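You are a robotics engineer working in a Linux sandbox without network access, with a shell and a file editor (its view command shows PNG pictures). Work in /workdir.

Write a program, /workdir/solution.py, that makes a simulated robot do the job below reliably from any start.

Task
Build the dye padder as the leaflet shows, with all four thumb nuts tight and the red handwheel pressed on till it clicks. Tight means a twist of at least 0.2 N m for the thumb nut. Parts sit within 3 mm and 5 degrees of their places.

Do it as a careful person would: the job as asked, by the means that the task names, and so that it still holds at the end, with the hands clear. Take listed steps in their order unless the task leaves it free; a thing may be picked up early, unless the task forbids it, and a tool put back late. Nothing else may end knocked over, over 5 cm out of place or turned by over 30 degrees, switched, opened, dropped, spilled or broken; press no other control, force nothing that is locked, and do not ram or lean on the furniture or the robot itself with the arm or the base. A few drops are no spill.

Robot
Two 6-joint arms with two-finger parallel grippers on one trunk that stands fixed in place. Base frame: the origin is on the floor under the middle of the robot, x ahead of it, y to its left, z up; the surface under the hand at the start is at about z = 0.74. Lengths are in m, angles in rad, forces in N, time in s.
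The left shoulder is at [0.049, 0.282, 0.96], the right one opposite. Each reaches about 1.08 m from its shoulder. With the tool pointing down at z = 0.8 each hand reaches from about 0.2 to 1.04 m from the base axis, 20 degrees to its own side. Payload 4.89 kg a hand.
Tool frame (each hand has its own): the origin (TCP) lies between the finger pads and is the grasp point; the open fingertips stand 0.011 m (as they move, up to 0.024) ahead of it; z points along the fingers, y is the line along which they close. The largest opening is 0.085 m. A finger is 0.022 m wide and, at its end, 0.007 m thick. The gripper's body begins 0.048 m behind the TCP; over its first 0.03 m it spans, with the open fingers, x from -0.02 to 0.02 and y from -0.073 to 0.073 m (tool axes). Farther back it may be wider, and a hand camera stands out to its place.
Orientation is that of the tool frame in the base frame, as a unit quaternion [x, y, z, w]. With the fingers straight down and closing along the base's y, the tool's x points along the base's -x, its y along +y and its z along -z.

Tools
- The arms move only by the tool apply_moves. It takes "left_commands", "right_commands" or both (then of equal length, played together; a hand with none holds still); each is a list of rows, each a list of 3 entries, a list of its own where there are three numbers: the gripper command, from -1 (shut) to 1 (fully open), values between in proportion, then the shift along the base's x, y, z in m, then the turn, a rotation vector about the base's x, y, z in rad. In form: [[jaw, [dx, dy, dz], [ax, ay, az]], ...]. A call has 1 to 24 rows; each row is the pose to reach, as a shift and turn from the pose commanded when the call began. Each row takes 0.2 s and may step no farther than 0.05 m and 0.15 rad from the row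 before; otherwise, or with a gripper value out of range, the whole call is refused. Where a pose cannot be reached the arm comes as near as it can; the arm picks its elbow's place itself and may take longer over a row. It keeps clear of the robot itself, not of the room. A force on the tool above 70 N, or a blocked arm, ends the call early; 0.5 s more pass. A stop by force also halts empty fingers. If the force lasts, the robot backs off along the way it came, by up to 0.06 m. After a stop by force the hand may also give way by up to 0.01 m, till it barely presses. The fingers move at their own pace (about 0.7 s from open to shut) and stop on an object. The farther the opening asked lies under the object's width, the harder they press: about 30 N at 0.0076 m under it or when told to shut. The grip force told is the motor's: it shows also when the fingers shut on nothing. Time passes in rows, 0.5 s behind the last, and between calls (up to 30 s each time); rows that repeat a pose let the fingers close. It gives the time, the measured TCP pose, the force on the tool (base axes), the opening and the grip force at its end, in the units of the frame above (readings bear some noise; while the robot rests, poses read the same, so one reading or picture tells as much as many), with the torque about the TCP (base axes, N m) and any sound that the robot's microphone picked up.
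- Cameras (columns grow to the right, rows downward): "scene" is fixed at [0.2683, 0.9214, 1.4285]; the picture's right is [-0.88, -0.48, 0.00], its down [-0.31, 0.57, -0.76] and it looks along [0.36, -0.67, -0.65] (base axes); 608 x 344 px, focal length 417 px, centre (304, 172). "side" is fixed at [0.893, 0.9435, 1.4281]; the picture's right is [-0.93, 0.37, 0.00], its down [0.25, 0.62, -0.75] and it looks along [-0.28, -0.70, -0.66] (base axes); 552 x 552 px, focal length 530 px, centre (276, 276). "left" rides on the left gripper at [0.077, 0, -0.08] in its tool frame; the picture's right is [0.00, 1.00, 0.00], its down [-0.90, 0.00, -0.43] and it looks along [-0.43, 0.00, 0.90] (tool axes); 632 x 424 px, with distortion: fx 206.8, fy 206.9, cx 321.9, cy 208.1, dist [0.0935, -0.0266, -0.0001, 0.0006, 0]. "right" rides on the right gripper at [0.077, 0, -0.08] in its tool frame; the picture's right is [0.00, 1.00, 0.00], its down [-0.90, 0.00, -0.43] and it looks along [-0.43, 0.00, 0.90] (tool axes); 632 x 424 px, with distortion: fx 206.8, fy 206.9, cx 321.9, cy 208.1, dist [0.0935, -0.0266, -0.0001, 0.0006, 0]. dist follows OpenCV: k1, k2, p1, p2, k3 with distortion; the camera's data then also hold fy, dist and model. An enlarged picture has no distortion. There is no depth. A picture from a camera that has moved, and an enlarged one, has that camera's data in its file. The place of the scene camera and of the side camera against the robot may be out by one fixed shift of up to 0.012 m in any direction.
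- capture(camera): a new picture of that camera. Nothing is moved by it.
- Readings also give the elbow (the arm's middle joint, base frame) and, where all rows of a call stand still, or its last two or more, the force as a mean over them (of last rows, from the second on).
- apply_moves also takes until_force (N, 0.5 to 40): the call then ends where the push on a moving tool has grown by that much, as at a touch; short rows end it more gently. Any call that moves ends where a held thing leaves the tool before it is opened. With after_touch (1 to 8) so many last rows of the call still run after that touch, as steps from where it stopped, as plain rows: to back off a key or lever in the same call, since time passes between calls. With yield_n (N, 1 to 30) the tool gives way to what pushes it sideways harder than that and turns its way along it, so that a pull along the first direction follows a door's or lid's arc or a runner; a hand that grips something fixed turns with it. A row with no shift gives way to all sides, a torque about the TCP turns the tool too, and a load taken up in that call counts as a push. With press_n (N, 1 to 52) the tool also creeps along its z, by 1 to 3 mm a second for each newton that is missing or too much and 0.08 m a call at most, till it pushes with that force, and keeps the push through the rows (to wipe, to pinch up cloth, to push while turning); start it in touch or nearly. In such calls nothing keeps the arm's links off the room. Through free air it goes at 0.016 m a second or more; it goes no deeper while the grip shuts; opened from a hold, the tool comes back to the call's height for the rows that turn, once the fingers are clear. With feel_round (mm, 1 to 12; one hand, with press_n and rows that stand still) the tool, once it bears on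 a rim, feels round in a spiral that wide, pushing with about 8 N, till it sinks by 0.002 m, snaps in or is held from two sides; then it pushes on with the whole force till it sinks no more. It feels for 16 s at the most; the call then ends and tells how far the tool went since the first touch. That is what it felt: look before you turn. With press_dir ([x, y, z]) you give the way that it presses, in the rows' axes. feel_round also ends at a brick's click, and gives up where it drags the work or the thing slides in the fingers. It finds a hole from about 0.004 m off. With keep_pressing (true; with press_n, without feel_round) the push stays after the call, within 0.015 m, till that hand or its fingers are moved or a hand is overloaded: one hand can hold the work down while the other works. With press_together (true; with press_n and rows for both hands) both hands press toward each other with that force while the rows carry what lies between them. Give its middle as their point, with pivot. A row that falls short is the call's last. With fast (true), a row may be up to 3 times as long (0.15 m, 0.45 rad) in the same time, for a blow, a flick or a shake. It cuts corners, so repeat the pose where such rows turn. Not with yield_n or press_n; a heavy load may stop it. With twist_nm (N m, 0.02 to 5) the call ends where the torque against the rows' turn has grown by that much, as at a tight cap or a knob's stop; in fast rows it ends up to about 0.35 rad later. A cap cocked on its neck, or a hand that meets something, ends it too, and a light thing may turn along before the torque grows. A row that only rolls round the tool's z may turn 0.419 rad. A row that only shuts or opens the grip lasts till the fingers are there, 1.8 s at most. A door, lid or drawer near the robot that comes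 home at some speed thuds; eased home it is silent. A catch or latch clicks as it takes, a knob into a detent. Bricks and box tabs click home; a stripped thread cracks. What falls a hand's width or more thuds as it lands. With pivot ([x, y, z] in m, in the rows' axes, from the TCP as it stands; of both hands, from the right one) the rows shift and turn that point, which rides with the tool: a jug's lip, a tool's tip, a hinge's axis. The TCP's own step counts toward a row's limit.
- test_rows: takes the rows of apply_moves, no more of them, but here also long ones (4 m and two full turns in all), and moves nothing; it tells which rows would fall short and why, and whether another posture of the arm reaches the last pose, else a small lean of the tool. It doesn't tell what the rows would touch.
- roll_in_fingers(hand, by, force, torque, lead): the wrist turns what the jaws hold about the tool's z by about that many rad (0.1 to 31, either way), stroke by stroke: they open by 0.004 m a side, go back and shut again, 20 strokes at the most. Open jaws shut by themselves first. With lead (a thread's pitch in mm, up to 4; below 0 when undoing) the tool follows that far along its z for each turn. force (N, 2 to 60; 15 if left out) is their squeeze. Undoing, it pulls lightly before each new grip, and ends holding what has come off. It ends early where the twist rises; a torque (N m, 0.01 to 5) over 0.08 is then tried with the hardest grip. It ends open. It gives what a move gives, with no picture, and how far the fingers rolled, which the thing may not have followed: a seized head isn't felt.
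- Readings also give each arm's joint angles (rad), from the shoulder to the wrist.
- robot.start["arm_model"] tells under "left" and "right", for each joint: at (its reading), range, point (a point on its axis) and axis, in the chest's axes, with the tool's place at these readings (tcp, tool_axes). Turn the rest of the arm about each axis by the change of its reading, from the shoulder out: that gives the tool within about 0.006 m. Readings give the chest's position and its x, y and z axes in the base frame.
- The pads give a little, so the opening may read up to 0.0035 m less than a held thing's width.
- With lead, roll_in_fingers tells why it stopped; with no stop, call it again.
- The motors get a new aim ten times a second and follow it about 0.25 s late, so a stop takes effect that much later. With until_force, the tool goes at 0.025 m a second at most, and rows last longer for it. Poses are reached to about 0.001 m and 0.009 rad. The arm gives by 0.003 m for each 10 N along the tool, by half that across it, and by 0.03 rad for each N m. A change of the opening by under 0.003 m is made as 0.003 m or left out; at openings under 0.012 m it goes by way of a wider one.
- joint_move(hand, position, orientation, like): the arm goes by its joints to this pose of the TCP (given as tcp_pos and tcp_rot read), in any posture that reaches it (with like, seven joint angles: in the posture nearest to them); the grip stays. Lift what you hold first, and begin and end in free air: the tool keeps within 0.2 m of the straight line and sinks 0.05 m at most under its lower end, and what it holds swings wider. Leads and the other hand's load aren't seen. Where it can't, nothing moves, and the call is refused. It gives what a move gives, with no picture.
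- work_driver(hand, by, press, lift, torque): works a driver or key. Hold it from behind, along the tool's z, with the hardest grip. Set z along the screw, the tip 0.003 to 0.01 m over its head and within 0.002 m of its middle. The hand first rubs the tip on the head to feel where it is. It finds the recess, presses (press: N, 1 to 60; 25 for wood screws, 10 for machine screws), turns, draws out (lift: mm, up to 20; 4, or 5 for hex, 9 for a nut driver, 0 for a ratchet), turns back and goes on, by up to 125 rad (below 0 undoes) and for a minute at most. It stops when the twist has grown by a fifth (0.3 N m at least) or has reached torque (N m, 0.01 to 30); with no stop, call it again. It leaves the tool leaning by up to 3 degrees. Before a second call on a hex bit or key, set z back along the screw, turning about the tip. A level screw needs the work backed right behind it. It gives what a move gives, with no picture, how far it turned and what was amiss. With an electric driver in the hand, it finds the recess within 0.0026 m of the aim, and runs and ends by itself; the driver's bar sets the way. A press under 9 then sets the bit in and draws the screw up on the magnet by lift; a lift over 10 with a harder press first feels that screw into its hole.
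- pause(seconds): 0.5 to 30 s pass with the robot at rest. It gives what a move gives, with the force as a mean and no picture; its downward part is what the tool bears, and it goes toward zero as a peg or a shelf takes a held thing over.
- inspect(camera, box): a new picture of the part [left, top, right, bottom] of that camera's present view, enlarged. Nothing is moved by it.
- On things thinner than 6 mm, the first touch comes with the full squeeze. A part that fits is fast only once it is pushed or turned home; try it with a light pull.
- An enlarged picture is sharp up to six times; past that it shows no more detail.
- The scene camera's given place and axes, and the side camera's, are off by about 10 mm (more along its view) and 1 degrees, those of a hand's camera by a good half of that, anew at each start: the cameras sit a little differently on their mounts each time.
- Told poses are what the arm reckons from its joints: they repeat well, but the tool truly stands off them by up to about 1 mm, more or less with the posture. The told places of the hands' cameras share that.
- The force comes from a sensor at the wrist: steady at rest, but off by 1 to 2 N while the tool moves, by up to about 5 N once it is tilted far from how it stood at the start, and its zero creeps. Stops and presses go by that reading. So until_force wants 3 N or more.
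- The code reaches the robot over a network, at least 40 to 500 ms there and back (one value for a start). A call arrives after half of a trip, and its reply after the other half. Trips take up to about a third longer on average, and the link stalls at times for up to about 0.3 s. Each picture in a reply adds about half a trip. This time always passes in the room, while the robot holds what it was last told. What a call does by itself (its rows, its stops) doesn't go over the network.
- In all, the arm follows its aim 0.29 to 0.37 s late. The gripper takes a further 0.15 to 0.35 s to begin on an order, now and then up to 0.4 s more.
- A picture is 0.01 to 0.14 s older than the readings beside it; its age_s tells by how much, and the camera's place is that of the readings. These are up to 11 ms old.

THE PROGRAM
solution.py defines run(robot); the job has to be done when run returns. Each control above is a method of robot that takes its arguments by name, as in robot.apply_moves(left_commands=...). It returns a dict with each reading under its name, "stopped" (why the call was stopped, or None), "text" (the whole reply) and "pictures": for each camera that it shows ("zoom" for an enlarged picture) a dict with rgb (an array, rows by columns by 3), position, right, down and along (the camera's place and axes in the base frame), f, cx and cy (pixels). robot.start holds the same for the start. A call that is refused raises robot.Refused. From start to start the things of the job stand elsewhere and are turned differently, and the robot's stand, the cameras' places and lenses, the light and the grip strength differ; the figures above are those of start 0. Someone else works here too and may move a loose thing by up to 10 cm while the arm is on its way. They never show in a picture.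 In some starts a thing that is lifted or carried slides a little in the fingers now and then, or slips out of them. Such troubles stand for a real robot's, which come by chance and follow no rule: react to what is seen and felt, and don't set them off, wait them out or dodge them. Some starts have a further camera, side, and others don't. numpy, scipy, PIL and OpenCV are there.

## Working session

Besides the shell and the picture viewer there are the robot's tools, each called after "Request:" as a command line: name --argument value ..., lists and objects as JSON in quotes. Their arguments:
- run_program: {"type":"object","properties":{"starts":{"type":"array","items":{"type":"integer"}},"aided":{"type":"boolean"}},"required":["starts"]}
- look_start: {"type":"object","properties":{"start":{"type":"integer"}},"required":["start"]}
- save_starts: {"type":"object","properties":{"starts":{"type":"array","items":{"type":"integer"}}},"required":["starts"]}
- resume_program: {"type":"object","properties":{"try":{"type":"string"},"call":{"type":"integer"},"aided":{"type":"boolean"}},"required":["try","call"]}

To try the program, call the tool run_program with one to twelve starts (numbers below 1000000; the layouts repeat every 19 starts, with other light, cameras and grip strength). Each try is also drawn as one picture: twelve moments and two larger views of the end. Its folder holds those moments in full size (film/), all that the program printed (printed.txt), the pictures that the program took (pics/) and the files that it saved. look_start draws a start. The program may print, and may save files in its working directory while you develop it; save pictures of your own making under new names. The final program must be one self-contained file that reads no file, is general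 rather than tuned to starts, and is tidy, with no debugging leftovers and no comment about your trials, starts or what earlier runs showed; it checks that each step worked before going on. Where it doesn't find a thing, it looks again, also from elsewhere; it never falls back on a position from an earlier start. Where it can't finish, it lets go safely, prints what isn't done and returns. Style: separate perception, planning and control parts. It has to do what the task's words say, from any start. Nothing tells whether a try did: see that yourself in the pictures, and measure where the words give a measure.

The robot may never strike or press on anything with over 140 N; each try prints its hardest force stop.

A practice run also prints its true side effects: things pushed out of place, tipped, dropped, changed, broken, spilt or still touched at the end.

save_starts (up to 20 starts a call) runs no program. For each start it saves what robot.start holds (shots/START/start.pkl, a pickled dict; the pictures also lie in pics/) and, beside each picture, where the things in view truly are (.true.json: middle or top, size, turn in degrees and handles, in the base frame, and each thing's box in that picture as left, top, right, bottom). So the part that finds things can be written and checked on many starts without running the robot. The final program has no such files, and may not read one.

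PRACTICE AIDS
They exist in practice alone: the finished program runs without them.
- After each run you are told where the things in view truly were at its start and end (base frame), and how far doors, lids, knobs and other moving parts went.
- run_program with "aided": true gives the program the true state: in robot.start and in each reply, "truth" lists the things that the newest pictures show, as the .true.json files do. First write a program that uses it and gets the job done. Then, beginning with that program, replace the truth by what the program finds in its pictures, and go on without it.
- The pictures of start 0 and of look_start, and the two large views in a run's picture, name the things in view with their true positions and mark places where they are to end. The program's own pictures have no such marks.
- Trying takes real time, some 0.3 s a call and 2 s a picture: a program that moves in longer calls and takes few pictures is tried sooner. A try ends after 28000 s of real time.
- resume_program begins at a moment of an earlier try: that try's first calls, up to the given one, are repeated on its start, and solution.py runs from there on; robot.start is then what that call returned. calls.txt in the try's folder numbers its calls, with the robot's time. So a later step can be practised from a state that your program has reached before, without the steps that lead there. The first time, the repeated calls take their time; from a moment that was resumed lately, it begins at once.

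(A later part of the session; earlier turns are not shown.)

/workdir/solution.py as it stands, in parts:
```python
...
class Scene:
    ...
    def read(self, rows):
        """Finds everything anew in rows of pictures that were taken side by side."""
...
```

```bash
cd /workdir && cat src/38_find* src/39_scene*
```

```text
# ---------------------------------------------------------------------------------------------
# Perception: finding things on the table
# ---------------------------------------------------------------------------------------------

MAP_CORNER, MAP_CELL, MAP_SHAPE = np.array([0.15, -0.6, TABLE_Z]), 2.5 * MM, (400, 620)
MAP_POINTS = MAP_CORNER + MAP_CELL * np.moveaxis(np.indices(MAP_SHAPE + (1,))[..., 0], 0, -1)
GOOD_SCORE, SURE_SCORE = 0.5, 0.6
LEAFLET_HEIGHT = 0.275
SEARCH_ORDER = [[TROUGH], [ORANGE_ROLLER], [BLACK_ROLLER], [DOUBLE_BLOCK], [CAP_BLOCK], [WHEEL], [BOTTOM_BLOCK],
                [BUFFER, NUT]]
LOOKALIKES = {"black": BASE, "orange": TROUGH, "yellow": ORANGE_ROLLER}


def map_cells(points):
    cells = np.rint((points[..., :2] - MAP_CORNER[:2]) / MAP_CELL).astype(int)
    return np.clip(cells[..., 0], 0, MAP_SHAPE[0] - 1), np.clip(cells[..., 1], 0, MAP_SHAPE[1] - 1)


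def stereo_points(first, second):
    """Points on what two pictures show whose cameras stood side by side along y."""
    first, second = sorted((first, second), key=lambda p: p.eye[1])
    cell, shape = 1.25 * MM, (480, 760)
    corner = np.r_[first.eye[:2] - [0.15, 0.45], TABLE_Z]
    (a, a_seen), (b, b_seen) = (p.plan_view(p.rgb, corner, cell, shape) for p in (first, second))
    a, b = (np.clip(128 + 900 * grain(image, 0.7, 6), 0, 255).astype(np.uint8) for image in (a, b))
    matcher = cv2.StereoSGBM_create(-64, 240, 7, P1=400, P2=3200, disp12MaxDiff=1, preFilterCap=31, uniquenessRatio=12,
                                    speckleWindowSize=60, speckleRange=1, mode=cv2.STEREO_SGBM_MODE_SGBM_3WAY)
    slip = matcher.compute(a, b) / 16
    i, j = np.nonzero((slip > -50) & a_seen)
    shared = b_seen[i, np.clip(np.rint(j - slip[i, j]).astype(int), 0, shape[1] - 1)]
    i, j = i[shared], j[shared]
    ground = corner + cell * np.c_[i, j, 0 * i]
    rise = slip[i, j] * cell / (second.eye[1] - first.eye[1] + slip[i, j] * cell)
    return ground + (first.eye - ground) * rise[:, None]


def height_map(pairs):
    """The height of each map cell that at least two pairs of pictures agree on; zero where they do not."""
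    layers = np.zeros((len(pairs),) + MAP_SHAPE, np.float32)
    for layer, pair in zip(layers, pairs):
        points = stereo_points(*pair)
        np.maximum.at(layer, map_cells(points), points[:, 2])
    layers = -np.sort(-layers, axis=0)
    return np.take_along_axis(layers, np.maximum((layers > 0).sum(0) // 2, 1)[None], axis=0)[0]


def best_views(pictures, point, count=6):
    """A few of the pictures that show the point, from ways as different as can be."""
    pictures = [p for p in pictures if p.covers(p.project(point), 10)]
    sights = np.reshape([unit(p.eye - point) for p in pictures], (-1, 3))
    chosen = list(np.argsort(-sights[:, 2])[:1])
    while len(chosen) < min(count, len(pictures)):
        chosen.append(np.argmin((sights @ sights[chosen].T).max(1) - 0.1 * sights[:, 2]))
    return [pictures[n] for n in dict.fromkeys(chosen)]


def colour_votes(pictures, shares, height):
    """For each map cell at that height: the part of the pictures showing it that have the colour there."""
    total, count = np.zeros(MAP_SHAPE, np.float32), np.zeros(MAP_SHAPE, np.float32)
    for picture, share in zip(pictures, shares):
        values, seen = picture.plan_view(share, MAP_CORNER + height * EZ, MAP_CELL, MAP_SHAPE)
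        total += values * seen
        count += seen
    return total / np.maximum(count, 2)


class EdgeView:
    """The edges of one colour that a picture shows round a point, laid on the level plane through that point."""

    def __init__(self, picture, colour, middle, radius):
        self.eye, self.corner, size = picture.eye, middle - [radius, radius, 0], int(2 * radius / MM)
        blur = 0.4 * MM * picture.f / np.linalg.norm(picture.eye - middle)
        view, seen = picture.plan_view(cv2.GaussianBlur(picture.rgb, (0, 0), blur), self.corner, MM, (size, size))
        tones = (view / picture.white).astype(np.float32)
        x, y = (cv2.Sobel(np.log(tones + 0.15), -1, *order, scale=0.25) for order in ((0, 1), (1, 0)))
        field = np.dstack([dot(x, x) - dot(y, y), 2 * dot(x, y)]) / (dot(x, x) + dot(y, y) + 0.15 ** 2)[..., None]
        near = cv2.dilate(colour_share(tones, colour).astype(np.float32), np.ones((5, 5))) if colour else 1
        field *= (seen * (0.3 + 0.7 * near))[..., None]
        self.field = cv2.GaussianBlur(field, (0, 0), 1.1).view(np.complex64)[..., 0]

    def likeness(self, thing, shifts):
        """How well the thing's outline lies on the edges after each of the level shifts."""
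        points, across, _ = thing.kind.shape.outline(apply(inverse(thing.pose), self.eye))
        few = slice(None, None, len(points) // 70 + 1)
        sights = apply(thing.pose, points[few]) - self.eye
        along = np.cross(across[few] @ thing.pose[:3, :3].T, sights)
        along -= sights * along[:, 2:] / sights[:, 2:]
        scale = (self.corner[2] - self.eye[2]) / sights[:, 2:]
        cells = np.rint(((self.eye - self.corner)[:2] + scale * (sights[:, :2] + shifts[:, None])) / MM).astype(int)
        cells = np.clip(cells, 0, len(self.field) - 1)
        return -(self.field[cells[..., 0], cells[..., 1]] @ np.exp(-2j * heading(along.T))).real / len(sights)


def hunt(kind, spots, pictures, screens):
    """Things of a kind that may lie with their middle over one of the spots, in any of the ways that they can."""
    middle = np.r_[spots.mean(0), TABLE_Z + 0.02]
    pictures, shifts = best_views(pictures, middle), spots - middle[:2]
    views = [EdgeView(p, kind.colour, middle, np.abs(shifts).max() + kind.shape.radius + 0.05) for p in pictures[:4]]
    floors = {floor_at(spot, screens)[2] for spot in spots[::len(spots) // 12 + 1]}
    options = []
    for rest in kind.rests:
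        turns = 1 if kind.is_round and abs(rest[2, 2]) > 0.99 else max(24, 2 * int(kind.shape.radius / MM))
        ways = []
        for floor, yaw in itertools.product(floors, np.arange(turns) * 2 * np.pi / turns):
            axes = rot(yaw * EZ) @ rest
            place = np.r_[middle[:2] - (axes @ kind.shape.middle)[:2], floor - (kind.shape.hull @ rest[2]).min()]
            thing = Thing(kind, pose(place, axes))
            if yaw < 3.14 or len(both_ways(thing)) > 1:
                likeness = sum(view.likeness(thing, shifts) for view in views) + 0 * shifts[:, 0]
                ways.append((likeness.max(), Thing(kind, shifted(thing.pose, np.r_[shifts[likeness.argmax()], 0]))))
        options += sorted(ways, key=lambda way: -way[0])[:2]
    enough = 0.6 * max(likeness for likeness, _ in options)
    fits = [fit(thing, pictures, screens, leeway=kind.leeway) for likeness, thing in options if likeness > enough]
    return [thing for thing in fits if thing.score > GOOD_SCORE and is_possible(thing, screens)]


def both_ways(thing):
    """The thing as it is and, unless that looks the same, turned half round the vertical."""
    turned = Thing(thing.kind, nudged(thing.pose, np.r_[0, 0, 0, np.pi * EZ]))
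    return [thing] if turned.misfit(thing.pose)[1] < 0.3 else [thing, turned]


def is_possible(thing, others):
    """Whether the thing rests near the table, in full view, without reaching into it or into another thing."""
    shape = thing.kind.shape
    if not -4 * MM < thing.hull()[:, 2].min() - TABLE_Z < 30 * MM or thing.seen < 0.35 or thing.weakest < 0.3:
        return False
    return all(min(thing.gap(other, 0), other.distance(thing.middle()) - shape.half.min()) > -3.5 * MM
               for other in others)


def spots_round(thing, radius):
    """A grid of places on the table round the thing's middle."""
    return thing.middle()[:2] + list(itertools.product(np.arange(-radius, radius + MM, 2 * MM), repeat=2))


def explain_blob(kinds, blob, pictures, screens):
    """The things that make up one patch of colour on the map, taken out of it one after the other."""
    found = []
    for _ in range(6):
        depth, fits = cv2.distanceTransform(blob.astype(np.uint8), cv2.DIST_L2, 5) * MAP_CELL, []
        for kind in kinds:
            narrow, middling, wide = np.sort(kind.shape.half)
            spots = MAP_POINTS[depth > 0.5 * (middling if len(kind.rests) == 1 else narrow)][:, :2]
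            if len(spots) and blob.sum() * MAP_CELL ** 2 > 1.2 * narrow * wide:
                fits += hunt(kind, spots[::len(spots) // 900 + 1], pictures, screens + found)
        if not fits:
            break
        found.append(max(fits, key=score_of))
        blob = ndimage.binary_opening(blob & ~footprint(found[-1:], 4 * MM))
    return found


def find_coloured(kinds, pictures, region, screens):
    """Things of the given kinds, all of one colour, within a region of the map."""
    colour = kinds[0].colour
    shares = [p.colour_share(colour) for p in pictures]
    votes = np.max([colour_votes(pictures, shares, height * MM) for height in (12, 30)], axis=0)
    patches = ndimage.binary_fill_holes(ndimage.binary_closing((votes > 0.5) & region, iterations=2))
    taken = footprint([t for t in screens if t.kind.colour == colour or t.kind is LOOKALIKES.get(colour)], 8 * MM)
    labels, count = ndimage.label(ndimage.binary_opening(patches & ~taken))
    found = []
    for number in range(1, count + 1):
        found += explain_blob(kinds, labels == number, pictures, screens + found)
    return found


def edge_field(pictures, height):
    """For each map cell at that height: the strength of its edge, with twice the edge's angle as its phase."""
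    total, count = np.zeros(MAP_SHAPE + (2,), np.float32), np.zeros(MAP_SHAPE, np.float32)
    for picture in pictures:
        covered = np.argwhere(picture.covers(picture.project(MAP_POINTS[::8, ::8] + height * EZ))) * 8
        if len(covered) < 50:
            continue
        window = tuple(slice(low, high) for low, high in zip(covered.min(0), covered.max(0)))
        rows, columns = count[window].shape
        grey = np.log(cv2.cvtColor(picture.rgb, cv2.COLOR_RGB2GRAY).astype(np.float32) + 20)
        view, seen = picture.plan_view(grey, MAP_POINTS[window][0, 0] + [-MAP_CELL / 4, -MAP_CELL / 4, height],
                                       MAP_CELL / 2, (2 * rows, 2 * columns))
        x, y = cv2.Sobel(view, -1, 0, 1, scale=0.25), cv2.Sobel(view, -1, 1, 0, scale=0.25)
        field = np.dstack([x * x - y * y, 2 * x * y]) / (x * x + y * y + 0.06 ** 2)[..., None]
        total[window] += cv2.resize(field, (columns, rows), interpolation=cv2.INTER_AREA) * seen[::2, ::2, None]
        count[window] += seen[::2, ::2]
    return cv2.GaussianBlur(total / np.maximum(count, 2)[..., None], (0, 0), 0.7).view(np.complex64)[..., 0]


def floor_at(spot, things):
    """The point over a spot of the table on which something would lie there."""
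    column = np.r_[spot[:2], TABLE_Z] + np.arange(20)[:, None] * MM * EZ
    solid = [n for thing in things for n in np.flatnonzero(thing.distance(column) < 0.5 * MM)]
    return column[max(solid, default=0)]


def edge_pattern(kind):
    """Where a level thing has edges, seen from above: places, the ways across them, and their weights."""
    if kind.is_round:
        radius, _, half = kind.shape.half
        along, aside = np.meshgrid(np.arange(-half - 0.02, half + 0.02, MAP_CELL), np.arange(-5, 6) * radius / 2)
        weights = np.where((np.abs(along) < half) & (np.abs(aside) < 1.6 * radius), 1.0, -0.7)
        return np.c_[along.ravel(), aside.ravel(), 0 * along.ravel()], np.full(along.size, np.pi / 2), weights.ravel()
    points, across, _ = kind.shape.outline(10 * EZ)
    low = np.abs(points[:, 2] - np.median(points[:, 2])) < 7 * MM
    return points[low], heading(across[low].T), np.ones(low.sum())


def edge_guesses(kind, height, pictures, region, screens, count):
    """The likeliest poses, each with its weight, of a level thing whose outline is that high over the table."""
    points, angles, weights = edge_pattern(kind)
    spectrum = fft.fft2(edge_field(pictures, height) * (region & ~known_edges(screens)))
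    best, best_yaw = np.zeros(MAP_SHAPE, np.float32), np.zeros(MAP_SHAPE)
    for yaw in np.arange(0, np.pi if len(kind.alike) > 1 else 2 * np.pi, 3 * MM / kind.shape.radius):
        cells = np.rint(points @ rot(yaw * EZ).T / MAP_CELL).astype(int)
        template = np.zeros(MAP_SHAPE, np.complex64)
        np.add.at(template, (cells[:, 0], cells[:, 1]), weights * np.exp(2j * (angles + yaw)))
        likeness = fft.ifft2(spectrum * fft.fft2(template).conj()).real
        best_yaw[likeness > best] = yaw
        best = np.maximum(best, likeness)
    best *= region
    peaks = np.argwhere((best == ndimage.maximum_filter(best, 7)) & (best > 0.3 * best.max()))
    for i, j in sorted(peaks.tolist(), key=lambda cell: -best[tuple(cell)])[:count]:
        place = floor_at(MAP_POINTS[i, j], screens) - (kind.shape.hull @ kind.rests[0][2]).min() * EZ
        yield best[i, j], Thing(kind, pose(place, rot(best_yaw[i, j] * EZ) @ kind.rests[0]))


def find_plates(kind, height, pictures, region, screens):
    """Things of a flat kind that stand on the table, best first."""
    fits = [(weight, fit(way, best_views(pictures, way.position, 8), screens, (5, 3, 2), FLAT))
            for weight, guess in edge_guesses(kind, height, pictures, region, screens, 5) for way in both_ways(guess)]
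    found = []
    for _, thing in sorted(fits, key=lambda pair: -pair[0] * pair[1].score):
        if thing.score > 0.8 * GOOD_SCORE and is_possible(thing, screens + found):
            found.append(thing)
    return found


def find_bar(pictures, region, screens):
    """The dip bar, which has no colour of its own, as a list of one or none."""
    bars = [bar for _, guess in edge_guesses(BAR, 0.012, pictures, region, screens, 6)
            for bar in hunt(BAR, spots_round(guess, 0.01), pictures, screens)]
    return sorted(bars, key=lambda bar: bar.score + bar.weakest)[-1:]


def find_leaflet(heights):
    """The heights of the leaflet's board and of the room behind it; zero elsewhere."""
    tall = heights > TABLE_Z + 0.055
    labels, count = ndimage.label(ndimage.binary_closing(tall, iterations=2))
    widths = [window[1].stop - window[1].start for window in ndimage.find_objects(labels)]
    if not count or max(widths) * MAP_CELL < 0.25:
        return np.zeros(MAP_SHAPE)
    board = tall & (labels == 1 + np.argmax(widths))
    x, y, z = *MAP_POINTS[board][:, :2].T, heights[board] - TABLE_Z
    plane = least_squares(lambda c: c[0] + c[1] * y + c[2] * z - x, [x.min(), 0, 0.5], loss="cauchy", f_scale=2 * MM)
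    left, right = np.percentile(y[np.abs(plane.fun) < 3 * MM], [99.5, 0.5])
    rise = (MAP_POINTS[..., 0] - plane.x[0] - plane.x[1] * MAP_POINTS[..., 1]) / plane.x[2]
    behind = (rise > 0) & (np.abs(MAP_POINTS[..., 1] - (left + right) / 2) < (left - right) / 2 + 5 * MM)
    return behind * (TABLE_Z + np.minimum(rise, LEAFLET_HEIGHT))


def table_top(heights):
    """The map cells that the table covers."""
    low = (heights > TABLE_Z - 4 * MM) & (heights < TABLE_Z + 0.04)
    labels, _ = ndimage.label(ndimage.binary_opening(low, iterations=2))
    sizes = np.bincount(labels.ravel())
    bare = (labels > 0) & (sizes[labels] * MAP_CELL ** 2 > 0.02)
    if not bare.any():
        raise Trouble("the table is not to be seen")
    outline = cv2.convexHull(cv2.findNonZero(bare.astype(np.uint8)))
    return ~within(cv2.fillConvexPoly(np.zeros(MAP_SHAPE, np.uint8), outline, 1) == 0, 12 * MM)


def find_parts(kinds, pictures, region, known):
    """The parts of those kinds that lie in the region, beside the known things."""
    found = []
    for group in SEARCH_ORDER:
        if kinds.intersection(group):
            found += find_coloured(group, pictures, region, known + found)
    if BAR in kinds:
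        found += find_bar(pictures, region, known + found)
    return sorted(found, key=lambda thing: -thing.score)


def within(cells, margin):
    return cv2.distanceTransform((cells == 0).astype(np.uint8), cv2.DIST_L2, 5) * MAP_CELL <= margin


def footprint(things, margin=0.0):
    """The map cells under the things."""
    covered = np.zeros(MAP_SHAPE, np.uint8)
    for thing in things:
        cells = np.column_stack(map_cells(thing.hull())[::-1]).astype(np.int32)
        cv2.fillConvexPoly(covered, cv2.convexHull(cells), 1)
    return within(covered, margin)


def known_edges(things):
    """The map cells whose edges the things account for."""
    covered = footprint([thing for thing in things if thing.kind.colour and thing.kind is not TROUGH])
    for thing in things:
        covered[map_cells(thing.hull())] = True
    return within(covered, 7 * MM)


def refind(scene, part, pictures):
    """A part near where it was last seen, also if it lies in another way there; None if it is gone."""
    kind, screens = part.kind, scene.things(part)
    fits = [fit(way, pictures, screens, leeway=kind.leeway) for way in both_ways(part)]
    best = max(fits + hunt(kind, spots_round(part, 0.02), pictures, screens), key=score_of)
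    best = fit(best, pictures, screens, (2, 1), kind.leeway)
    foot = np.r_[best.middle()[:2], TABLE_Z]
    floor = TABLE_Z + TRAY_HEIGHT * any(tray.distance(foot) < MM for tray in scene.trays)
    best.pose = shifted(best.pose, np.clip(floor - best.hull()[:, 2].min(), 0, 5 * MM) * EZ)
    return best if best.score > GOOD_SCORE and best.seen > 0.35 else None


def refit_base(scene, pictures, screens, reaches=(6, 3, 1.5, 1)):
    """The base near where it was last seen, or None if the pictures do not show it there."""
    found = fit(scene.base, pictures, scene.things(scene.base) + screens, reaches, FLAT)
    return found if found.score > 0.62 and found.seen > 0.15 else None


def find_seated(scene, seat, way, pictures, tilt=0.0):
    """The part that is in a seat or along way from it, straight or cocked by about tilt; or None.

    Also brings the base's pose up to date.
    """
    scene.base.pose = (refit_base(scene, pictures, [scene.seated(seat)]) or scene.base).pose
    seated, shifts = scene.seated(seat), np.linspace(0 * way, way, int(np.linalg.norm(way) / 0.007) + 1)
    steps = [np.r_[shift, 0, 0, 0] for shift in shifts]
    if tilt:
        lever = seated.position[2] - seated.hull()[:, 2].min()
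        steps += [np.r_[shift + tilt * lever * level(angle), tilt * level(angle + np.pi / 2)]
                  for shift in shifts[-3:] for angle in np.arange(6) * np.pi / 3]
    guesses = [guess for step in steps for guess in both_ways(Thing(seat.kind, nudged(seated.pose, step)))]
    loose = max((fit(guess, pictures, scene.things(), (6, 3, 1.5, 1)) for guess in guesses), key=score_of)
    snug = fit(seated, pictures, scene.things(), (3, 1.5, 1), SNUG)
    part = snug if snug.score > loose.score - 0.03 else loose
    return part if part.score > GOOD_SCORE and part.seen > 0.15 else None


def refit_held(part, picture, screens, shifts):
    """A part in the fingers; it is taken to have moved there no farther than the picture speaks for."""
    def fitted(shift, leeway):
        guess = Thing(part.kind, shifted(part.pose, shift))
        return fit(guess, [picture], screens, (4, 2, 1), leeway, picture.tool[:3, :3])

    slid = max((fitted(shift, IN_HAND) for shift in shifts), key=score_of)
    fits = [fitted(0, HELD_FAST), fitted(0, HELD_LIGHTLY), slid]
    return next(found for found in fits if found.score > max(map(score_of, fits)) - 0.05)


def search_held(part, picture, screens):
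    """A part that has slid or turned far in the fingers."""
    axes = picture.tool[:3, :3]
    moves = itertools.product((-0.008, 0, 0.008), (-0.008, 0, 0.008, 0.016), (-0.3, 0, 0.3))
    guesses = [Thing(part.kind, nudged(part.pose, np.r_[axes @ (x, 0, z), turn * axes[:, 1]])) for x, z, turn in moves]
    return max((fit(guess, [picture], screens, (6, 3, 1.5, 1), IN_HAND, axes) for guess in guesses), key=score_of)


def tray_on(plate, pictures):
    """The tray whose pegs or saddles show on that plate."""
    return max((fit(way, best_views(pictures, plate.position, 8), (), (1.5,), FLAT / 30)
                for kind in (PEG_TRAY, SADDLE_TRAY) for way in both_ways(Thing(kind, plate.pose))),
               key=score_of)


def highest_around(heights, radius):
    size = 2 * round(radius / MAP_CELL) + 1
    return cv2.dilate(heights, cv2.getStructuringElement(cv2.MORPH_ELLIPSE, (size, size)))


class Scene:
    """What is known of the table and the things on it. ground holds the heights of all that has no model."""

    def __init__(self):
        self.table = np.ones(MAP_SHAPE, bool)
        self.ground = self.high_ground = np.full(MAP_SHAPE, TABLE_Z)
        self.base, self.trays, self.loose, self.filled = None, [], [], []

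    def seated(self, seat):
        return Thing(seat.kind, self.base.pose @ seat.pose)

    def empty_seats(self):
        return LEAFLET[len(self.filled):]

    def padder(self):
        return [self.base] + [self.seated(seat) for seat in self.filled] if self.base else []

    def things(self, without=None):
        return [thing for thing in self.padder() + self.trays + self.loose if thing is not without]

    def without(self, part):
        """The scene as it is once a loose part has been taken up."""
        scene = copy.copy(self)
        scene.loose = [other for other in self.loose if other is not part]
        return scene

    def read(self, rows):
        """Finds everything anew in rows of pictures that were taken side by side."""
        pictures = [picture for row in rows for picture in row]
        heights = height_map([pair for row in rows for pair in zip(row, row[1:])])
        leaflet = find_leaflet(heights)
        self.table = table_top(heights)
        region = self.table & (leaflet == 0)
        bases = find_plates(BASE, PLATE * MM, pictures, region, [])
        if not bases:
            raise Trouble("the base is not to be seen")
        self.base = bases[0]
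        plates = find_plates(TRAY, TRAY_HEIGHT, pictures, region, self.padder())[:2]
        self.trays = [tray_on(plate, pictures) for plate in plates]
        self.loose = find_parts({seat.kind for seat in self.empty_seats()}, pictures, region, self.padder() + plates)
        known = self.things() + [self.seated(seat) for seat in self.empty_seats()[:1]]
        rest = np.where(footprint(known, 12 * MM), 0, heights).astype(np.float32)
        rest = ndimage.grey_opening(np.where(rest > TABLE_Z + 7 * MM, rest, TABLE_Z), 3)
        self.ground = np.maximum(highest_around(rest, 3 * MM), highest_around(leaflet, 10 * MM))
        self.high_ground = highest_around(self.ground, 0.05)

    def gaps(self, body, enough, without=None):
        """The distances, up to enough, from a moving body to the ground and to each thing."""
        points = body.hull()
        yield (points[:, 2] - self.ground[map_cells(points)]).min()
        for thing in self.things(without):
            yield body.gap(thing, enough)

    def suits(self, arm, spare=0.0):
        """Whether an arm reaches its pose with its wrist clear of everything, and with that much to spare."""
        room = 0.07 + spare / 3
        low = arm.joints[arm.joints[:, 2] < TABLE_Z + POST_TOP * MM + room]
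        return (arm.spare > spare and np.all(arm.joints[:, 2] > self.high_ground[map_cells(arm.joints)] + room)
                and (not len(low) or all(thing.distance(low).min() > room for thing in self.things())))

    def room(self, things):
        """For each map cell: how far it is from those things, from what has no model and from the table's edge."""
        free = self.table & (self.ground < TABLE_Z + 4 * MM) & ~footprint(things)
        return cv2.distanceTransform(free.astype(np.uint8), cv2.DIST_L2, 5) * MAP_CELL
```

```bash
cd /workdir && cat src/40_paths* src/42_grasps*
```

```text
# ---------------------------------------------------------------------------------------------
# Planning: paths and views
# ---------------------------------------------------------------------------------------------

TRAVEL_MARGIN = 0.018
OVER_TROUGH = Solids(box((-80, 80), (-85, 70), (0, 600)))
BYPASSES = [0.17 * (level(n * np.pi / 4) + EZ) for n in range(8)]


def drawn_back(tool, distance):
    return shifted(tool, -distance * tool[:3, 2])


def between(side, start, goal, step, turn=0.135):
    """Tool poses on the straight way to the goal; the wrist rolls the way round that its range allows."""
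    ends = []
    for tool in (start, goal):
        arm, (lean, yaw) = Arm(side, tool), lean_and_yaw(tool)
        ends.append(np.r_[tool[:3, 3], lean, arm.heading + arm.roll + wrap(yaw - arm.heading - arm.roll)])
    way = ends[1] - ends[0]
    count = int(max(np.linalg.norm(way[:3]) / step, (np.linalg.norm(way[3:6]) + abs(way[6])) / turn)) + 1
    return [tool_pose(row[:3], row[6], row[3:6]) for row in np.linspace(*ends, count + 1)[1:]]


def tool_gaps(scene, tool, opening, held, enough):
    """The distances from the gripper and from what it holds to everything else."""
    yield from scene.gaps(gripper(tool, opening), enough)
    if held:
        yield from scene.gaps(Thing(held.kind, tool @ held.pose), enough)


def has_room(scene, side, tool, opening, held):
    return scene.suits(Arm(side, tool)) and min(tool_gaps(scene, tool, opening, held, TRAVEL_MARGIN)) >= TRAVEL_MARGIN


def plan_travel(scene, side, start, goal, opening, held):
    """Corners of a clear path: straight if that will do, else over the things and, if need be, nearer the robot."""
    def gaps(tool):
        return tool_gaps(scene, tool, opening, held, TRAVEL_MARGIN)

    def is_clear(first, second, margin):
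        return all(scene.suits(Arm(side, tool)) and all(gap >= margin for gap in gaps(tool))
                   for tool in between(side, first, second, 0.02))

    def over(end, height, margin):
        inward = unit((arm_root(side) - end[:3, 3]) * [1, 1, 0])
        for shift, lean in ((0, 0), (0.05, 0), (0.12, 0), (0, 0.3), (0.05, 0.3), (0.12, 0.3)):
            top = nudged(end, np.r_[max(height - end[2, 3], 0) * EZ + shift * inward, lean * np.cross(EZ, inward)])
            if is_clear(end, top, margin):
                return top
        return None

    if is_clear(start, goal, TRAVEL_MARGIN - 3 * MM):
        return [goal]
    margins = [min(gaps(end)) - 2 * MM for end in (start, goal)]
    for margin in (TRAVEL_MARGIN - 3 * MM, max(min(margins), 3 * MM)):
        for height in np.arange(max(start[2, 3], goal[2, 3]), 1.15, 0.03):
            corners = [over(end, height, min(least, margin)) for end, least in zip((start, goal), margins)]
            if all(corner is not None for corner in corners) and is_clear(*corners, margin):
                return corners + [goal]
    raise OutOfReach("there is no clear way for the arm")


def plan_carry(scene, side, start, goal, opening, held):
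    """Like plan_travel, but round the trough where that can be done: a part that falls in there is hard to get out."""
    def spots(route):
        return np.array([apply(inverse(scene.base.pose) @ tool, held.position) for tool in route])

    def avoids_trough(route):
        return OVER_TROUGH.distance(np.linspace(spots(route[:-1]), spots(route[1:]), 60)).min() > 0

    stops = [shifted(goal, scene.base.position + spot - apply(goal, held.position)) for spot in BYPASSES]
    stops = [tool for tool in stops if has_room(scene, side, tool, opening, held)]
    routes = [[start, *via, goal] for count in range(3) for via in itertools.permutations(stops, count)]
    routes.sort(key=lambda route: np.linalg.norm(np.diff(spots(route), axis=0), axis=1).sum())
    for route in itertools.islice(filter(avoids_trough, routes), 4):
        with contextlib.suppress(OutOfReach):
            return [corner for leg in zip(route, route[1:]) for corner in plan_travel(scene, side, *leg, opening, held)]
    return plan_travel(scene, side, start, goal, opening, held)


def plan_views(scene, side, points, held):
    """Up to three tool poses from which the hand's camera sees the points from near by and from different sides."""
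    middle, best = (points.min(0) + points.max(0)) / 2, []
    distance = 0.15 + 0.8 * np.linalg.norm(points - middle, axis=1).max()
    for farther, turn, lean in itertools.product((0, 0.04, 0.1), (0, 0.5, -0.5, 1, -1), (0, 0.35)):
        yaw = Arm(side, tool_pose(middle)).heading + turn
        axes = tool_pose((0, 0, 0), yaw, -lean * level(yaw + np.pi / 2))[:3, :3]
        tools = [pose(middle - axes @ ((distance + farther) * unit(sight) + CAMERA_MOUNT[:3, 3]), axes)
                 for sight in ((-0.1, -0.45, 1), (-0.5, 0, 1), (-0.1, 0.45, 1))]
        clear = [tool for tool in tools if all(has_room(scene, side, tool, gap, held) for gap in (FULL_OPENING, 0.02))]
        best = max(best, clear, key=len)
        if len(best) == 3:
            break
    return best


# ---------------------------------------------------------------------------------------------
# Planning: grasps
# ---------------------------------------------------------------------------------------------

SLACK, TIGHT, STEEPEST_LEAN = 4 * MM, 1 * MM, np.radians(62)


class Grasp(NamedTuple):
    """The tool's pose in a part's frame, and the part's width there."""
    tool: np.ndarray
    width: float
    cost: float

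    @property
    def opening(self):
        return min(max(self.width + 2 * SLACK, 0.014), FULL_OPENING)


class Transfer(NamedTuple):
    """How a hand takes a part and the pose in which it sets it down."""
    cost: float
    side: int
    grasp: Grasp
    pick: np.ndarray
    goal: np.ndarray


@functools.cache
def grasps_of(kind):
    """All grasps of a kind; those cost least whose pads bear widely, deeply and near the part's middle."""
    grasps = []
    for face, axis in kind.pinches:
        centre, half, closing = face[:3], face[3:6], np.eye(3)[axis]
        spots = half * list(itertools.product(*[[0] if k == axis else spread(2 * half[k], MM) for k in range(3)]))
        for angle in np.arange(24) * np.pi / 12:
            approach = rot(angle * closing) @ np.roll(closing, 1)
            across = np.cross(closing, approach)
            for offset in np.multiply((0, -1, 1), 0.012 if (spots @ across).max() > 0.025 else 0.008):
                under = spots[np.abs(spots @ across - offset) < 9 * MM]
                depths = under @ approach - (under @ approach).min()
                for bite in np.array([6, 8, 10, 13, 17, 22, 28]) * MM:
                    bearing = under[depths < bite - 2 * MM]
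                    cost = (2 * MM / np.sqrt(bearing.var(0).sum()) + 2 * MM / bite + 10 * abs(offset)
                            + 5 * np.linalg.norm(bearing.mean(0)))
                    ahead = (under @ approach).min() + bite - tip_ahead(2 * half[axis])
                    tcp = centre + offset * across + ahead * approach
                    grasps += [Grasp(pose(tcp, np.c_[way * across, way * closing, approach]), 2 * half[axis], cost)
                               for way in ((1,) if kind.is_round else (1, -1))]
                    if bite > depths.max() + 9 * MM:
                        break
    return grasps


def same_poses(kind, place):
    """The poses in which a part looks as it does in that one."""
    poses = place @ kind.alike
    if not kind.is_round:
        return poses
    return np.array([T @ pose(axes=rot((heading(T[2]) + step * np.pi / 12) * EZ)) for T in poses for step in range(24)])


def finger_gaps(scene, tool, grasp, way, without):
    """The room round the gripper when it opens at a tool pose, and when it moves what it holds along way from there."""
    for back in (0, 0.012, 0.04):
        yield from scene.gaps(gripper(drawn_back(tool, back), grasp.opening), SLACK)
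    for out in (0, 0.012, 0.03):
        yield from scene.gaps(gripper(shifted(tool, out * unit(way)), grasp.width), SLACK, without)


def hold_cost(scene, side, tool, grasp, way, without):
    """The cost of holding a part at a tool pose and of moving it along way from there; infinite if it can't be done."""
    arms = [Arm(side, end) for end in (tool, drawn_back(tool, 0.04), shifted(tool, way + 0.01 * unit(way)))]
    if not all(scene.suits(arm, 0.012) for arm in arms):
        return np.inf
    least = SLACK
    for gap in finger_gaps(scene, tool, grasp, way, without):
        if gap < TIGHT:
            return np.inf
        least = min(least, gap)
    return 100 * (SLACK - least) + 0.03 * abs(arms[0].roll) + 3 * max(arms[2].span - 0.72, 0)


def plan_transfer(scene, side, part, goals, way, steepest=STEEPEST_LEAN):
    """The cheapest way for one hand to bring a part to one of the goal poses, coming from along way; or None."""
    grasps = grasps_of(part.kind)
    approaches, sights = (np.array([grasp.tool[:3, :3] @ ahead for grasp in grasps]) for ahead in (EZ, SIGHT))
    ends = [(same_poses(part.kind, part.pose), scene, 0.04 * EZ), (np.array(goals), scene.without(part), way)]
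    leans = [np.arccos(np.clip(-approaches @ poses[:, 2, :3].T, -1, 1)) for poses, *_ in ends]
    poor_sight = 0.5 * unit(way)[2] * (1 - (sights @ ends[1][0][:, 2, :3].T) ** 2)
    leans = [np.where(leans[0] < STEEPEST_LEAN, 0.6 * leans[0], np.inf),
             np.where(leans[1] < steepest, leans[1] + poor_sight, np.inf)]
    bounds = leans[0].min(1) + leans[1].min(1) + [grasp.cost for grasp in grasps]
    best = Transfer(np.inf, side, None, None, None)
    for n in np.argsort(bounds):
        if bounds[n] >= best.cost:
            break
        total, chosen = bounds[n], []
        for (poses, around, leaving), lean in zip(ends, leans):
            extra, place = best.cost - total, None
            for k in np.argsort(lean[n], kind="stable"):
                if lean[n, k] == np.inf or (cost := lean[n, k] - lean[n].min()) >= extra:
                    break
                cost += hold_cost(around, side, poses[k] @ grasps[n].tool, grasps[n], leaving, part)
                if cost < extra:
                    extra, place = cost, poses[k]
            if place is None:
                break
            total, chosen = total + extra, chosen + [place]
        else:
            best = Transfer(total, side, grasps[n], chosen[0] @ grasps[n].tool, chosen[1])
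    return best if best.grasp else None


def entry(scene, seat):
    """The shift from a seat to where its part is clear of the posts, or of the shaft."""
    if seat.kind is WHEEL:
        return 0.024 * scene.base.pose[:3, 0]
    return (TABLE_Z + (POST_TOP + 6) * MM - scene.seated(seat).hull()[:, 2].min()) * EZ


def plan_mounting(scene, sides, part, seat):
    """A transfer of a part to its seat by the first hand that can do it, or None. A nut is held square, for turning."""
    goals, steepest = same_poses(part.kind, scene.seated(seat).pose), 0.05 if part.kind is NUT else STEEPEST_LEAN
    return first(plan_transfer(scene, side, part, goals, entry(scene, seat), steepest) for side in sides)


def can_insert(scene, held, width, seat, goal):
    """Whether a part can be brought to the goal in its seat as it now lies in the fingers."""
    grasp = Grasp(inverse(held.pose), width, 0)
    return min(finger_gaps(scene, goal @ grasp.tool, grasp, entry(scene, seat), None)) > -MM


def resting_places(scene, part, seat):
    """Poses on a free spot that both hands reach, for each way a part can lie; those most like its seat first."""
    reach = np.max([np.linalg.norm(MAP_POINTS[..., :2] - arm_root(side)[:2], axis=-1) for side in (-1, 1)], axis=0)
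    room = np.minimum(scene.room(scene.things(part)), scene.room(scene.padder()) - 0.02)
    worth = np.minimum(room, 0.1) - np.maximum(reach - 0.8, 0) - np.maximum(0.34 - MAP_POINTS[..., 0], 0) - 0.02 * reach
    spot, kind = MAP_POINTS[np.unravel_index(worth.argmax(), MAP_SHAPE)], part.kind
    ups = same_poses(kind, seat.pose)[:, 2, :3]
    for rest in sorted(kind.rests, key=lambda rest: -(ups @ rest[2]).max()):
        place = spot - (kind.shape.hull @ rest[2]).min() * EZ
        yaws = [0] if kind.is_round and abs(rest[2, 2]) > 0.99 else np.arange(12) * np.pi / 6
        every = 2 if kind.is_round else 1
        yield [T for yaw in yaws for T in same_poses(kind, pose(place, rot(yaw * EZ) @ rest))[::every]]


def plan_turning(scene, sides, part, seat):
    """A transfer to a free spot, where the part lies as nearly as can be as it will in its seat; or None."""
    return first(plan_transfer(scene, side, part, goals, 0.04 * EZ)
                 for goals in resting_places(scene, part, seat) for side in sides)


def plan_laying_down(scene, side, held, width, seat):
    """A pose on a free spot for a part that is in the hand already; or None."""
    grasp = Grasp(inverse(held.pose), width, 0)
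    for goals in resting_places(scene, held, seat):
        for goal in sorted(goals, key=lambda goal: (goal @ grasp.tool)[2, 2]):
            if hold_cost(scene, side, goal @ grasp.tool, grasp, 0.04 * EZ, None) < np.inf:
                return goal
    return None
```

```bash
cd /workdir && grep -c "truth\|open(" solution.py; awk 'length>120' solution.py | wc -l; python -c "import ast;ast.parse(open('solution.py').read())" && cp solution.py old/final_C.py && md5sum solution.py
```

```text
0
0
24e02ca34e5d9f58bc2b846bd34d255a  solution.py
```

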